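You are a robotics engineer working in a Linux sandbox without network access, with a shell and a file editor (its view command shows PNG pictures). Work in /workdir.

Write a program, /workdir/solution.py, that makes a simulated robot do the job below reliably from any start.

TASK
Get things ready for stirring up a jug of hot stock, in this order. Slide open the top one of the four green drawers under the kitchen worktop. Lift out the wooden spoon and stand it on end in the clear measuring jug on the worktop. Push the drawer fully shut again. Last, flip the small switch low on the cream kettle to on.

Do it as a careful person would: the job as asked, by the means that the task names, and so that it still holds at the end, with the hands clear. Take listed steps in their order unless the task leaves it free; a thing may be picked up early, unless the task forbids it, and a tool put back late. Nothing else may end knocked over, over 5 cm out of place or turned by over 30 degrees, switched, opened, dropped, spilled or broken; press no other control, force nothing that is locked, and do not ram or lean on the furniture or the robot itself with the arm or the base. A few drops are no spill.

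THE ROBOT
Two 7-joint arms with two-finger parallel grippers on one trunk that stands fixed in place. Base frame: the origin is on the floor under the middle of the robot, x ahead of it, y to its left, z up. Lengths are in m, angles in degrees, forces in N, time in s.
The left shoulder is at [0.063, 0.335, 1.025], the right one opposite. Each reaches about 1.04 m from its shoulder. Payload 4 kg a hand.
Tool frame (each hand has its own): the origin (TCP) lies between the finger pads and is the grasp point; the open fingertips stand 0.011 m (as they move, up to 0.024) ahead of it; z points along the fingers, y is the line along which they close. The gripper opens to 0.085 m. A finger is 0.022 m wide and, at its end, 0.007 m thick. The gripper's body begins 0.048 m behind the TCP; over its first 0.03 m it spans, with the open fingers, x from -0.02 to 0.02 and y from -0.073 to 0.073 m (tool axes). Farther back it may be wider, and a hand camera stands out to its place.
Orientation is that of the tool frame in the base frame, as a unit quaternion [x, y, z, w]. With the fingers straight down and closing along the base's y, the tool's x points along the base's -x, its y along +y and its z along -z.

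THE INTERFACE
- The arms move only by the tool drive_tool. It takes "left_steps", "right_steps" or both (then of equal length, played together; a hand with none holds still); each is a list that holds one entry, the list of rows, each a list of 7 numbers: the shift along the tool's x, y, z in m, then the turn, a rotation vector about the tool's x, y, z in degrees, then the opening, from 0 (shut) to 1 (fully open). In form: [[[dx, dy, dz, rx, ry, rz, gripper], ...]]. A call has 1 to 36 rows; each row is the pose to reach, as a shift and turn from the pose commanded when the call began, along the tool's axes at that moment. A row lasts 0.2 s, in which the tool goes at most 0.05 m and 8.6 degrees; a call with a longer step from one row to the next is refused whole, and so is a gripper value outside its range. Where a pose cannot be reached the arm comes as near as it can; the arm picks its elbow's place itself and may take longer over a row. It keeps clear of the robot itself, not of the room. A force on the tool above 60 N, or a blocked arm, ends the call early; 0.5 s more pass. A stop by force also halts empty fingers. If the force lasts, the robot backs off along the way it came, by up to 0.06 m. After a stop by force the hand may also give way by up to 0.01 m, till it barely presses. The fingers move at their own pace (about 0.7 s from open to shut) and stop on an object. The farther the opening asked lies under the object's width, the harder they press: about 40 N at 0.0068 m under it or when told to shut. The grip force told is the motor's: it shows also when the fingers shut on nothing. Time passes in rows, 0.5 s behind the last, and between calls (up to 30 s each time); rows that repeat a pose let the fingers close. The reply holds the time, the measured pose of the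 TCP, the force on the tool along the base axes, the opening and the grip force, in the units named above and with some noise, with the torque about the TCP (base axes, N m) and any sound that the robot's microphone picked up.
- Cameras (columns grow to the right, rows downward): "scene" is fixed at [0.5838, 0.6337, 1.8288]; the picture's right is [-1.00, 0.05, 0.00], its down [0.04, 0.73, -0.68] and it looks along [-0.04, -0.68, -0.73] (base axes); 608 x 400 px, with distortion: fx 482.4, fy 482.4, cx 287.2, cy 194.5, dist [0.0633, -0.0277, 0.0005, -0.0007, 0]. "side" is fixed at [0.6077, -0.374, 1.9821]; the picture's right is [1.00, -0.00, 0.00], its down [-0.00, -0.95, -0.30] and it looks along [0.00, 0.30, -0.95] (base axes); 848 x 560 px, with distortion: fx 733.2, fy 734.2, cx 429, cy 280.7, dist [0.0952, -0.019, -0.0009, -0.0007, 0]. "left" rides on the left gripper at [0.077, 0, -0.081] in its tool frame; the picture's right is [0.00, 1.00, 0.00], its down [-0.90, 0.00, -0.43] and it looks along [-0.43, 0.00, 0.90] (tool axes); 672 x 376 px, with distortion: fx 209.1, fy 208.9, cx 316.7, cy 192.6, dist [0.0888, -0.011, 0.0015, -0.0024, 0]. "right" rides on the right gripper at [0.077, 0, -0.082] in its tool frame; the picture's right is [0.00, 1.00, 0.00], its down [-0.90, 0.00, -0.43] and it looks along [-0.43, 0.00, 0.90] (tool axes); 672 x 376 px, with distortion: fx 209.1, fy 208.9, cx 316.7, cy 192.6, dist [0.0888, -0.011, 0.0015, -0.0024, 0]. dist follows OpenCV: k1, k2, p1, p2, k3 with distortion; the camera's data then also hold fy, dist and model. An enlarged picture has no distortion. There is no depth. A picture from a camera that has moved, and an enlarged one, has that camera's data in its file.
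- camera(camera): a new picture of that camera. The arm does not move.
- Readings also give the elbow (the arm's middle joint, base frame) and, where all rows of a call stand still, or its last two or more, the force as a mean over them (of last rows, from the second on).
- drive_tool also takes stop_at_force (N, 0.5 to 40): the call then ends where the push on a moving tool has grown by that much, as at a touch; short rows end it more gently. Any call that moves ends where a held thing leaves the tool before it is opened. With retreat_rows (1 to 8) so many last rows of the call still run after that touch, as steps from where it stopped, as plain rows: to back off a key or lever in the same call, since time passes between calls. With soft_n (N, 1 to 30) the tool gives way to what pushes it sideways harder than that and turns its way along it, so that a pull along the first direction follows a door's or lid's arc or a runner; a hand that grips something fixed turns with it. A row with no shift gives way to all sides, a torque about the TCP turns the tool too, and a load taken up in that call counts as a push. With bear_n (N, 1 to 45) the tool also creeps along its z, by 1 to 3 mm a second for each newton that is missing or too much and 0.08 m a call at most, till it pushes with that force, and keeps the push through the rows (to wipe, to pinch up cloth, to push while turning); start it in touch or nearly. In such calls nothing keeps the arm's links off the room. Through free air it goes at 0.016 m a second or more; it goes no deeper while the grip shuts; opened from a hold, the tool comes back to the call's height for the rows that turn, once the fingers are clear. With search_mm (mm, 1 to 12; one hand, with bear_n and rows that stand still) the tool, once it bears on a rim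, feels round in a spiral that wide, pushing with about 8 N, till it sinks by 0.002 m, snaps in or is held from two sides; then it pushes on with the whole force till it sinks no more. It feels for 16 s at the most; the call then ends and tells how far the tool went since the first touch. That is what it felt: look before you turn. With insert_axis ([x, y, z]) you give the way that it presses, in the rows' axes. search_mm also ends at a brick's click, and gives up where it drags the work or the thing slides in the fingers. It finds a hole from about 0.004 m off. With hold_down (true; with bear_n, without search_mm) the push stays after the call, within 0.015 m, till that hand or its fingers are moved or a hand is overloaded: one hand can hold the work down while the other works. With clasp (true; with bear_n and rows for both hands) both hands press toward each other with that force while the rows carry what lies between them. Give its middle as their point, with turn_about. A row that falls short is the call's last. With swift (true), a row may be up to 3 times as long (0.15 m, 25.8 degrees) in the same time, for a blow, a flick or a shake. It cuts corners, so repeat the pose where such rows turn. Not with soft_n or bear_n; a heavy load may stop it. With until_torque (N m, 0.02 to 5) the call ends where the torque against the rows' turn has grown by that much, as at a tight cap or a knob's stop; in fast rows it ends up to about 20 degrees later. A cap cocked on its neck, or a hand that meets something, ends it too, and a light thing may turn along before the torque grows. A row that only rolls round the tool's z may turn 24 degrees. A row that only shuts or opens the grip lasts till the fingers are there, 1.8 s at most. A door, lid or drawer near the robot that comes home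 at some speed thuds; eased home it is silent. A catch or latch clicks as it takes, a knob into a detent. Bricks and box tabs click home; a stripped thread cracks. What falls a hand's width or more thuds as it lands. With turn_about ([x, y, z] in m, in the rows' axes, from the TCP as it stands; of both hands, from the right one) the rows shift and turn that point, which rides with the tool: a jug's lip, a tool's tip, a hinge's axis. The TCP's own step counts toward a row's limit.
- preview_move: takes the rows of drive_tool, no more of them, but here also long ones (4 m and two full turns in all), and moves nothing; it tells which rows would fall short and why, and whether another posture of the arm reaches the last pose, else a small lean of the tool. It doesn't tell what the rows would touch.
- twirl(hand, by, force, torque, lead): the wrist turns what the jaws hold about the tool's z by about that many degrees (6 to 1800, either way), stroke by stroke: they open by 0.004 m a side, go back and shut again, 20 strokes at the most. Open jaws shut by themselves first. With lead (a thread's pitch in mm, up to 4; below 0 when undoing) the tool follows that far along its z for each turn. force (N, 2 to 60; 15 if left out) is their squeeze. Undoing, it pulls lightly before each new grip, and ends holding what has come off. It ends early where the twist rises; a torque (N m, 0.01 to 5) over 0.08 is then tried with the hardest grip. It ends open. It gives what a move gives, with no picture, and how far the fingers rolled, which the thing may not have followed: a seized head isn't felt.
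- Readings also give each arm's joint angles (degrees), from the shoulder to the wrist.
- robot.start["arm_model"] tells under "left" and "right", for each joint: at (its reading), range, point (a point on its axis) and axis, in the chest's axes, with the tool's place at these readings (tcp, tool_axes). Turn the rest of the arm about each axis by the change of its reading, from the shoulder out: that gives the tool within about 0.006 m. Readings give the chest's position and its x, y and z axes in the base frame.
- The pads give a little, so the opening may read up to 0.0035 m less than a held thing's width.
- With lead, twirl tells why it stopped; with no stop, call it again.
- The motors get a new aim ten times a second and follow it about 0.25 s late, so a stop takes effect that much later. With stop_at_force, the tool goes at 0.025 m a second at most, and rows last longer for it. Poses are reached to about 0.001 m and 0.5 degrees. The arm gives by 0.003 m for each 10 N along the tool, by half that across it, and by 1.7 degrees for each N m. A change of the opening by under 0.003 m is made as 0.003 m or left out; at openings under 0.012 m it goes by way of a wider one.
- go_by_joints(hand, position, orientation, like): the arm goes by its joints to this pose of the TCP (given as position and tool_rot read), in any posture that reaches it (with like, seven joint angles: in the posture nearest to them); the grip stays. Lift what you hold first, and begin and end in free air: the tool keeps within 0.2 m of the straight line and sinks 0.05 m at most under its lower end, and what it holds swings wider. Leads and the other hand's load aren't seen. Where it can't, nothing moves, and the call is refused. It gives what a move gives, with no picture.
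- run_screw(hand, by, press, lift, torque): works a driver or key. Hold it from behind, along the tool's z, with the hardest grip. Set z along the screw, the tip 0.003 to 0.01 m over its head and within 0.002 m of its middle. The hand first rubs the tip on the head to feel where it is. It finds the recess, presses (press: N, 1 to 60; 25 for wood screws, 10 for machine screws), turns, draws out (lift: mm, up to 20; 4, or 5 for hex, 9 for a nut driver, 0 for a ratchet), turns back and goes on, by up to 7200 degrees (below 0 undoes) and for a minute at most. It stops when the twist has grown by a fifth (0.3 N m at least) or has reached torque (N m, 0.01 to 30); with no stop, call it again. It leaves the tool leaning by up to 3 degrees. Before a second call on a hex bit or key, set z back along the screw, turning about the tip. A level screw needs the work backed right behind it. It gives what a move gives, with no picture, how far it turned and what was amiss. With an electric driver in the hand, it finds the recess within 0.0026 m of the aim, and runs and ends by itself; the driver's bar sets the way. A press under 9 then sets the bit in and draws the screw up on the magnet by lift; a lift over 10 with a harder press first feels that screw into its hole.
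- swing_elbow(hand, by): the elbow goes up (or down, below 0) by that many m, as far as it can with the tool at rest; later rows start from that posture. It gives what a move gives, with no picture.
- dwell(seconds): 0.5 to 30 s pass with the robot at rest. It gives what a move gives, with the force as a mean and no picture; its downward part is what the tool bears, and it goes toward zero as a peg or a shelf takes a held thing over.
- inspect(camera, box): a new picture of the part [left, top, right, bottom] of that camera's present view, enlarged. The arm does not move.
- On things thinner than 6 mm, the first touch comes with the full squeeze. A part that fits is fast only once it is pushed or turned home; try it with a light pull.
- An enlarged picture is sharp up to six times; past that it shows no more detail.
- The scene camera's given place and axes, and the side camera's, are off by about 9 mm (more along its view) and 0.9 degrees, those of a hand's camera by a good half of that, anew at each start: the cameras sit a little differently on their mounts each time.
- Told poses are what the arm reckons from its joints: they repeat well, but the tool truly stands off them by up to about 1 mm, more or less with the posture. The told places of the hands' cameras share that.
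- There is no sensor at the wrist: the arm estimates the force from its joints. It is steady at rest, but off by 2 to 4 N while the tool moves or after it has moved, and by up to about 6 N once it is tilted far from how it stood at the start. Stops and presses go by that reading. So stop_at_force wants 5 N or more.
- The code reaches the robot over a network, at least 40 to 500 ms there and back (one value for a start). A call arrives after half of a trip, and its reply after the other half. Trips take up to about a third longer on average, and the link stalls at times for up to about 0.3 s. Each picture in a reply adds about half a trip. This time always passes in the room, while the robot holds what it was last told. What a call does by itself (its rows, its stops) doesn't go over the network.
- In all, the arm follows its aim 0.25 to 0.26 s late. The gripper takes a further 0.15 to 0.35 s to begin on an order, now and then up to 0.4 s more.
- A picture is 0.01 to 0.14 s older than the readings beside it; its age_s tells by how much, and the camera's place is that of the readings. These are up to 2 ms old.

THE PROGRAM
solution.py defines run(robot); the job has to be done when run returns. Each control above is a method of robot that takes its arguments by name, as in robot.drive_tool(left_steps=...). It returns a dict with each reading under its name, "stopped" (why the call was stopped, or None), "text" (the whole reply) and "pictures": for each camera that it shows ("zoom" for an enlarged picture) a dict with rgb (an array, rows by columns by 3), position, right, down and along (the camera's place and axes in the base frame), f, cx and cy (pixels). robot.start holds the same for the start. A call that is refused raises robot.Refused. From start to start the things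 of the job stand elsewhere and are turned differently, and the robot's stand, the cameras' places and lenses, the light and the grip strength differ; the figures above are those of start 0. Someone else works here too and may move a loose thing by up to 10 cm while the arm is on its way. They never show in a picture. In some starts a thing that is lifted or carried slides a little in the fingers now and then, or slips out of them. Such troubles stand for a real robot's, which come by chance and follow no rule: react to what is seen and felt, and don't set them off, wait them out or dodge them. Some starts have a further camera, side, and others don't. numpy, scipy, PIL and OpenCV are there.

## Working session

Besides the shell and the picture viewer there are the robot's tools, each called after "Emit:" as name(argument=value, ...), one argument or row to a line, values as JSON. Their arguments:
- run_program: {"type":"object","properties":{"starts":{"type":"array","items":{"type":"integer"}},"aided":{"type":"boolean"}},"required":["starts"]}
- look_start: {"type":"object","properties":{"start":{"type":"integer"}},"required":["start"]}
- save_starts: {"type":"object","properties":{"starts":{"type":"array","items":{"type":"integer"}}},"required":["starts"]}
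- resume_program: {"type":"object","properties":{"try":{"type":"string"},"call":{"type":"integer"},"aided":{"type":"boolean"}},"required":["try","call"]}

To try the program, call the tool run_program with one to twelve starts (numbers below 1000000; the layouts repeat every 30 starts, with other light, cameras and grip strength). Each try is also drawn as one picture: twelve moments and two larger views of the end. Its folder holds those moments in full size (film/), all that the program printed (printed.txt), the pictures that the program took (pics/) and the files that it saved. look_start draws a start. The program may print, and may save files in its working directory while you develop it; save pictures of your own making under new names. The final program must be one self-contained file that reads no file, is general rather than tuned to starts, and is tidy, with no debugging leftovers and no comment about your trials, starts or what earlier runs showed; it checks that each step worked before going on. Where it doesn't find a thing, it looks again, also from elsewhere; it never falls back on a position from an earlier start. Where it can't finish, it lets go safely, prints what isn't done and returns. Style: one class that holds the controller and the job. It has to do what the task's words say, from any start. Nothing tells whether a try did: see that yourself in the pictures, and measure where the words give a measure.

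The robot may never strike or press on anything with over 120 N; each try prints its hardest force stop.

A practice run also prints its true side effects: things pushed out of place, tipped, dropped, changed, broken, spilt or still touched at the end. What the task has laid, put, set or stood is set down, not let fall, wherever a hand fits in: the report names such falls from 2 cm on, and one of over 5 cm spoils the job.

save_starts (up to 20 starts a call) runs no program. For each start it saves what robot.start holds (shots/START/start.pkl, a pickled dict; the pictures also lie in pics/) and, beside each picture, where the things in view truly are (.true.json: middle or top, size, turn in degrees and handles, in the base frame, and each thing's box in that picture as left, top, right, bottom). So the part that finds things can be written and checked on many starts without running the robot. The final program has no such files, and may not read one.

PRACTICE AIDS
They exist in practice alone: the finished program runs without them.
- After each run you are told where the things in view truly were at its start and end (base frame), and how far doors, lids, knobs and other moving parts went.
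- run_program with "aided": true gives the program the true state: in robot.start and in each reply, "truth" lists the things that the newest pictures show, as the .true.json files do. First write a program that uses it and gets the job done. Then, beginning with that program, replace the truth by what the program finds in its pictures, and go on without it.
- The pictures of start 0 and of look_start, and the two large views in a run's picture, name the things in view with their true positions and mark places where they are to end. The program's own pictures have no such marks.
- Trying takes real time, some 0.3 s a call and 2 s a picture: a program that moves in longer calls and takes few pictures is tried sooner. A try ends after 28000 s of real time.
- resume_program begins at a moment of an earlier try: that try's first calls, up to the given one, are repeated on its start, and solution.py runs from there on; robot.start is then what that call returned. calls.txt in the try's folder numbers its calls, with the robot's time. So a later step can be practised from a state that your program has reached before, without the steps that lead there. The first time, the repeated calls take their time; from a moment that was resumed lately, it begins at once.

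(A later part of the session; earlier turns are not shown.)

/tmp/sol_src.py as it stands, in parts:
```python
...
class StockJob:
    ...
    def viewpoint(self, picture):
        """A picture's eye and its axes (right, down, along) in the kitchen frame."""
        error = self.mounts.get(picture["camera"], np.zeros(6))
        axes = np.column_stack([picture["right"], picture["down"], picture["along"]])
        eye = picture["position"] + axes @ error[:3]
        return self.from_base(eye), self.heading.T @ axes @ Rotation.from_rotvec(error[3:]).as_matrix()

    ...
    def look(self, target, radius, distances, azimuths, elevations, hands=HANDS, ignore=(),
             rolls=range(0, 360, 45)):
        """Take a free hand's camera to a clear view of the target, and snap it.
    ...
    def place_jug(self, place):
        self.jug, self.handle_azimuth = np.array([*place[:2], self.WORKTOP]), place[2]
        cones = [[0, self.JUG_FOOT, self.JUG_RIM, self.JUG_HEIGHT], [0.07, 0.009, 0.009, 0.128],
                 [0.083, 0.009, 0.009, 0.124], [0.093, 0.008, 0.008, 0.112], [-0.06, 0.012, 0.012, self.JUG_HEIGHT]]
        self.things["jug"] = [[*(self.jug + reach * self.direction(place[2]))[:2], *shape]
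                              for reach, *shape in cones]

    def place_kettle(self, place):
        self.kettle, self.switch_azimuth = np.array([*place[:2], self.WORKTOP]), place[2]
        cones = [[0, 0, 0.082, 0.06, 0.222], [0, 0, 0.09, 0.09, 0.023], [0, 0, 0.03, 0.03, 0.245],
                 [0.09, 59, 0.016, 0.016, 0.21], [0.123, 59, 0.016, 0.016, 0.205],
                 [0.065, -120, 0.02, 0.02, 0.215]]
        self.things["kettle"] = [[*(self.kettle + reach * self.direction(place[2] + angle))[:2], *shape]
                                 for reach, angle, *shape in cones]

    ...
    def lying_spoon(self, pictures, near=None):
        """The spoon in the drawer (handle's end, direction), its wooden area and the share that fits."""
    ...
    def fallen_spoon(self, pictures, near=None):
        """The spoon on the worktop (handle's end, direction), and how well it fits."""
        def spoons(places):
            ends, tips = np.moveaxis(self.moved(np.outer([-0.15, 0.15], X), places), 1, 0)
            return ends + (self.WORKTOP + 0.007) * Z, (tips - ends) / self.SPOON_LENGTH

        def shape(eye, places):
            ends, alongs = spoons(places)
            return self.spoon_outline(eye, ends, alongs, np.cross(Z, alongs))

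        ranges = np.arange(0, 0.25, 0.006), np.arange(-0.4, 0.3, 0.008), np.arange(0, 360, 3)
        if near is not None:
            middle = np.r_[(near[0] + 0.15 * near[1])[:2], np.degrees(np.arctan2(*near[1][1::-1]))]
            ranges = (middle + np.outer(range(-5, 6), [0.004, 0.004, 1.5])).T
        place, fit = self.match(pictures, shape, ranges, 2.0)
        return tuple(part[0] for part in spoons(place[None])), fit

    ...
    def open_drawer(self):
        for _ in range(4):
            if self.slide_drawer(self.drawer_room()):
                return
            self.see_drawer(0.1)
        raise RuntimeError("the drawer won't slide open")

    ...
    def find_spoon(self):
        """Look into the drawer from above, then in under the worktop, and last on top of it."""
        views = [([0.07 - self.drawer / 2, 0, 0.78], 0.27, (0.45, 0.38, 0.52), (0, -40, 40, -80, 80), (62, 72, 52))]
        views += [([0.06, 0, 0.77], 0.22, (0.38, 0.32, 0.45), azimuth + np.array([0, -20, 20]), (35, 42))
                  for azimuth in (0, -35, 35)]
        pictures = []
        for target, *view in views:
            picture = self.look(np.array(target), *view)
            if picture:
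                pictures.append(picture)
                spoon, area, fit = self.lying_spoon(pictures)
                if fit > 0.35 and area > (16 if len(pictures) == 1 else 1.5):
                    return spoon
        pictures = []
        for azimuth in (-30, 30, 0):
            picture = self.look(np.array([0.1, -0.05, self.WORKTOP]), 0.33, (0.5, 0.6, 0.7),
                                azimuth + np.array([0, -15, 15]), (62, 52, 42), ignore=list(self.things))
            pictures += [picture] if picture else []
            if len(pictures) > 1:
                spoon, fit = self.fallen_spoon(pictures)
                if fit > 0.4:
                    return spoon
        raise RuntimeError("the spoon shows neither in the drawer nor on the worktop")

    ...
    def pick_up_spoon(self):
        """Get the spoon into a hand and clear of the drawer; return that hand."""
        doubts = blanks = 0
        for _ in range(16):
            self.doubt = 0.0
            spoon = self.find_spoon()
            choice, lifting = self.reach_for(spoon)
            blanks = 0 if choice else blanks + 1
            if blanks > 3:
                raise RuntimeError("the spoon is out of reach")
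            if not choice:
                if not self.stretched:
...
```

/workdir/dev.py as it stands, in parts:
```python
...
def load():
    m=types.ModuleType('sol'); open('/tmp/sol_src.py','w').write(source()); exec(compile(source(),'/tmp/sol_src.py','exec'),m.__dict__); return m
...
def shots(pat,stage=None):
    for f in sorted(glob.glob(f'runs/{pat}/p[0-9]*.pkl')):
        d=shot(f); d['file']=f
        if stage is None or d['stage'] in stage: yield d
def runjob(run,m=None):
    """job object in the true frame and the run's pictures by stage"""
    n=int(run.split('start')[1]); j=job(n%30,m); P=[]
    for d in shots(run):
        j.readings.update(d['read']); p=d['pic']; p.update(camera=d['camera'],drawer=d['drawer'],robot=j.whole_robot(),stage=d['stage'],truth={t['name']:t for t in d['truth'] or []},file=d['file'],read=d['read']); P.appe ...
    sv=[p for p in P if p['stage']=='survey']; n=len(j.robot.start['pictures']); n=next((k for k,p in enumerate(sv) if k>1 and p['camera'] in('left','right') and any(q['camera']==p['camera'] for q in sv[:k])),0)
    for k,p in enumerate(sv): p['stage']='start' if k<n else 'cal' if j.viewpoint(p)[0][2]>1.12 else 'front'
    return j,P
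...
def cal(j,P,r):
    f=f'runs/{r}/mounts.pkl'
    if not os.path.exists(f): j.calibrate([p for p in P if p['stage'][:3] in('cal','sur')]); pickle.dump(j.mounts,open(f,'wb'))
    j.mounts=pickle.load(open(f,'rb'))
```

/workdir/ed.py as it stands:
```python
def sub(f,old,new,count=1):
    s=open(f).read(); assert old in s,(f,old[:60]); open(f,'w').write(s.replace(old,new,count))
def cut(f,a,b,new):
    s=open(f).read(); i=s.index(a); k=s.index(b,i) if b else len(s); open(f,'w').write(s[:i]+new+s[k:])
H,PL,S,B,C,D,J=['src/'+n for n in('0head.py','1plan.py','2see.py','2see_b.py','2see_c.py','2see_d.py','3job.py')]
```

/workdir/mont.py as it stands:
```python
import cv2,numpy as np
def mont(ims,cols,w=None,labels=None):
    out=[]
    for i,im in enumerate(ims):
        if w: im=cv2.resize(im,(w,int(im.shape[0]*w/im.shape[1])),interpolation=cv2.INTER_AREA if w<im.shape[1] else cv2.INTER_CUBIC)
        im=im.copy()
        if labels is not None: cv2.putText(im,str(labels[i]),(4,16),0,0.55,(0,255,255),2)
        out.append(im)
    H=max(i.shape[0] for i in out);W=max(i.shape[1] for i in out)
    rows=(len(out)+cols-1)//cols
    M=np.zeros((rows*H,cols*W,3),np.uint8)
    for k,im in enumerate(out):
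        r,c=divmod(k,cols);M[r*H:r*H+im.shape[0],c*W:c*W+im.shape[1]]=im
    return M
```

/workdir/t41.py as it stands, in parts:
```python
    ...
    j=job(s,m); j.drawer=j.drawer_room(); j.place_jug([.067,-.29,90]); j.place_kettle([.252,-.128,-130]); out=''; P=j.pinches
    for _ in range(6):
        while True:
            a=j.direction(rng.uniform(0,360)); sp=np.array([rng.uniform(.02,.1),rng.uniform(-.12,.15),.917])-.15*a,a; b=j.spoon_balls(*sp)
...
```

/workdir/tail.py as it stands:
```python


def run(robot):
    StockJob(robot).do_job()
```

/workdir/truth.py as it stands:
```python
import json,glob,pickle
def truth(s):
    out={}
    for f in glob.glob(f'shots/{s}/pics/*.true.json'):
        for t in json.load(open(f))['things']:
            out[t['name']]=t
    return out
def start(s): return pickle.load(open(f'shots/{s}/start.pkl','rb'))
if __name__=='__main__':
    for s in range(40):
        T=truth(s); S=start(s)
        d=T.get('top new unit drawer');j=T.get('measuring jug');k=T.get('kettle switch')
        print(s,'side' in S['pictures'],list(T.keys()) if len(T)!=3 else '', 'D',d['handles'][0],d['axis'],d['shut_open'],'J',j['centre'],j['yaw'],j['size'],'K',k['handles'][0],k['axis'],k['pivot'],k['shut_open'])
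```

```bash
cd /workdir && python - <<'E'
from dev import *
from mont import mont
S=[d for d in shots('035_start299') if d['stage'] in('find_spoon','spoon_lies')]
sel=S[6:14]
cv2.imwrite('/tmp/m.png',mont([d['pic']['rgb'][...,::-1] if False else d['pic']['rgb'] for d in sel],4,380,[d['file'][-8:-4] for d in sel])[...,::-1])
E
```

```text
(no output)
```

View /tmp/m.png

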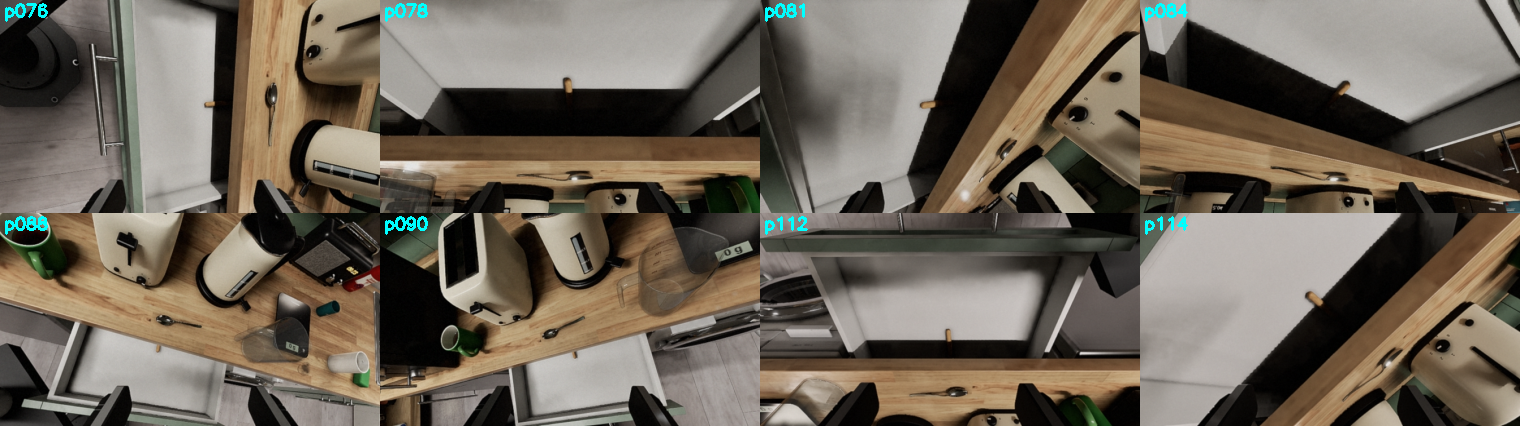

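```bash
cd /workdir && sed -n '/def match/,/def ring/p' src/2see*.py | sed -n 7,22p; python - <<'E'
from ed import *
cut(J,'''        pictures = []
        for target, *view in views:''','''        pictures = []
        for azimuth in (-30, 30, 0):
            picture = self.look(np.array([0.1, -0.05''','''        pictures, clearest, most = [], None, 1.2
        for target, *view in views:
            picture = self.look(np.array(target), *view)
            if picture:
                pictures.append(picture)
                spoon, area, fit = self.lying_spoon(pictures)
                if fit > 0.35 and area > (16 if len(pictures) == 1 else 1.5):
                    return spoon
                if area > most:
                    clearest, most = spoon, area
        return clearest or self.find_fallen_spoon()

    def find_fallen_spoon(self):
''')
sub(J,'''"""Look into the drawer from above, then in under the worktop, and last on top of it."""''','''"""Look into the drawer from above, then in under the worktop, where only a lit end may show."""''')
sub(J,'''    def find_fallen_spoon(self):
''','''    def find_fallen_spoon(self):
        """Look for the spoon on the worktop, clear of the front edge, whose lines pass for a handle."""
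''')
sub(J,'''                if fit > 0.4:
                    return spoon
        raise RuntimeError("the spoon shows''','''                if fit > 0.45 and (spoon[0] + 0.15 * spoon[1])[0] > 0.02:
                    return spoon
        raise RuntimeError("the spoon shows''')
sub(D,'np.arange(0, 0.25, 0.006), np.arange(-0.4','np.arange(0.03, 0.25, 0.006), np.arange(-0.4')
sub(J,'for _ in range(16):','for _ in range(24):')
sub(J,'''        for _ in range(4):
            hand = self.pick_up_spoon()''','''        for _ in range(6):
            hand = self.pick_up_spoon()''')
E
cat > t36.py <<'E'
from dev import *
import sys
m=load()
for r in ('035_start299','025_start26','025_start9','024_start3'):
    j,P=runjob(r,m); cal(j,P,r); j.place_jug([.067,-.29,90]); j.place_kettle([.252,-.128,-130])
    F=[p for p in P if p['stage']=='find_spoon']; W=[]
    for p in F:
        e,*ax=j.viewpoint(p); a=j.heading.T@np.array(p['along']); hit=e+a*(0.91-e[2])/a[2]
        if abs(hit[0]-.1)<.05 and abs(hit[1]+.05)<.06: W.append(p)
    for k in range(0,min(len(W)-1,8),2):
        sp,fit=j.fallen_spoon(W[k:k+2]); print(r,k,(sp[0]+.15*sp[1]).round(3),sp[1].round(2),round(fit,2),flush=True)
E
timeout 560 python t36.py
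```

```text
        place, _ = self.maximise(scorer(spread), ranges, 1, 6)
        close = [value + (values[1] - values[0]) * np.array([-0.5, 0, 0.5]) if len(values) > 1 else [value]
                 for value, values in zip(place, ranges)]
        return self.maximise(scorer(1.0), close, 3, 1)

    def ring(self, places, radius, height, angles):
```

```bash
cd /workdir && python - <<'E'
from dev import *
m=load()
for r in ('035_start299','025_start26'):
    j,P=runjob(r,m); F=[p for p in P if p['stage']=='find_spoon'][:12]
    for p in F:
        e,*ax=j.viewpoint(p); a=j.heading.T@np.array(p['along']); print(r,p['file'][-8:],e.round(2),(e+a*(0.91-e[2])/a[2]).round(2))
E
```

```text
035_start299 p048.pkl [-0.28  0.    1.18] [-0.2   0.    0.91]
035_start299 p051.pkl [-0.25  0.    0.99] [-0.09 -0.03  0.91]
035_start299 p061.pkl [-0.28  0.    1.18] [-0.07 -0.05  0.91]
035_start299 p064.pkl [-0.25  0.    0.99] [-0.06  0.    0.91]
035_start299 p076.pkl [-0.27  0.    1.18] [-0.13 -0.07  0.91]
035_start299 p078.pkl [-0.25  0.    0.99] [-0.06  0.    0.91]
035_start299 p081.pkl [-0.2   0.18  0.99] [-0.08  0.06  0.91]
035_start299 p084.pkl [-0.2  -0.18  0.99] [-0.04 -0.07  0.91]
035_start299 p088.pkl [-0.11  0.07  1.35] [-0.01 -0.07  0.91]
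035_start299 p090.pkl [-0.11 -0.17  1.35] [-0.01 -0.03  0.91]
035_start299 p112.pkl [-0.28  0.    1.18] [-0.05  0.    0.91]
035_start299 p114.pkl [-0.26  0.    0.99] [-0.1  -0.03  0.91]
025_start26 p048.pkl [-0.37 -0.    1.18] [-0.14 -0.    0.91]
025_start26 p076.pkl [-0.37 -0.    1.18] [-0.17 -0.05  0.91]
025_start26 p078.pkl [-0.25 -0.    0.99] [-0.06 -0.    0.91]
025_start26 p080.pkl [-0.24  0.08  0.99] [-0.09  0.01  0.91]
025_start26 p083.pkl [-0.24 -0.08  0.99] [-0.09 -0.01  0.91]
025_start26 p086.pkl [-0.13  0.01  1.35] [ 0.07 -0.16  0.91]
025_start26 p089.pkl [-0.11 -0.17  1.35] [0.04 0.05 0.91]
```

```bash
cd /workdir && ls && md5sum solution.py && cat mk.sh && diff -r src src_bak7
```

```text
__pycache__
dbg.py
dev.py
e1.py
e2.py
e3.py
e4.py
e5.py
e6.py
e7.py
e8.py
ed.py
feas.py
final_a9e743ad.py
geo.py
kin.py
lg.sh
lib.py
mk.sh
mont.py
pics
runs
shots
sm.py
solution.py
src
src_bak1
src_bak2
src_bak3
src_bak4
src_bak5
src_bak6
src_bak7
start0
t1.py
t10.py
t11.py
t12.py
t13.py
t14.py
t15.py
t16.py
t17.py
t18.py
t19.py
t2.py
t20.py
t21.py
t22.py
t23.py
t24.py
t24b.py
t25.py
t26.py
t27.py
t28.py
t29.py
t3.py
t30.py
t31.py
t32.py
t33.py
t34.py
t35.py
t36.py
t37.py
t38.py
t39.py
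t4.py
t40.py
t41.py
t5.py
t6.py
t7.py
t8.py
t9.py
t_open.py
tail.py
truth.py
v
a9e743add00c58999349fed92f7dd6ed  solution.py
#!/bin/bash
cd /workdir; if [ "$1" = final ]; then cat src/[0-9]*.py tail.py > solution.py; else cat src/[0-9]*.py dbg.py e7.py > solution.py; fi; python -m py_compile solution.py
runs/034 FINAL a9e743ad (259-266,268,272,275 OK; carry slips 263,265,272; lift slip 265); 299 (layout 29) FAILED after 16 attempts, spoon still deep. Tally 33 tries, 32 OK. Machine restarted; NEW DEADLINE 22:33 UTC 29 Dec
runs/035 (aided dev 299): lying_spoon multi-view fit falls <.35 in dark though place right; fallen_spoon false-positive on worktop front edge -> fix both
diff -r src/2see_d.py src_bak7/2see_d.py
85c85
<         ranges = np.arange(0.03, 0.25, 0.006), np.arange(-0.4, 0.3, 0.008), np.arange(0, 360, 3)
---
>         ranges = np.arange(0, 0.25, 0.006), np.arange(-0.4, 0.3, 0.008), np.arange(0, 360, 3)
diff -r src/3job.py src_bak7/3job.py
354c354
<         """Look into the drawer from above, then in under the worktop, where only a lit end may show."""
---
>         """Look into the drawer from above, then in under the worktop, and last on top of it."""
358c358
<         pictures, clearest, most = [], None, 1.2
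---
>         pictures = []
366,371d365
<                 if area > most:
<                     clearest, most = spoon, area
<         return clearest or self.find_fallen_spoon()
< 
<     def find_fallen_spoon(self):
<         """Look for the spoon on the worktop, clear of the front edge, whose lines pass for a handle."""
379c373
<                 if fit > 0.45 and (spoon[0] + 0.15 * spoon[1])[0] > 0.02:
---
>                 if fit > 0.4:
429c423
<         for _ in range(24):
---
>         for _ in range(16):
551c545
<         for _ in range(6):
---
>         for _ in range(4):
```

```bash
cd /workdir && wc -l solution.py src/* && cat t36.py
```

```text
  1686 solution.py
   221 src/0head.py
   336 src/1plan.py
   117 src/2see.py
   119 src/2see_b.py
   124 src/2see_c.py
   122 src/2see_d.py
   649 src/3job.py
  3374 total
from dev import *
import sys
m=load()
for r in ('035_start299','025_start26','025_start9','024_start3'):
    j,P=runjob(r,m); cal(j,P,r); j.place_jug([.067,-.29,90]); j.place_kettle([.252,-.128,-130])
    F=[p for p in P if p['stage']=='find_spoon']; W=[]
    for p in F:
        e,*ax=j.viewpoint(p); a=j.heading.T@np.array(p['along']); hit=e+a*(0.91-e[2])/a[2]
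        if abs(hit[0]-.1)<.05 and abs(hit[1]+.05)<.06: W.append(p)
    for k in range(0,min(len(W)-1,8),2):
        sp,fit=j.fallen_spoon(W[k:k+2]); print(r,k,(sp[0]+.15*sp[1]).round(3),sp[1].round(2),round(fit,2),flush=True)
```

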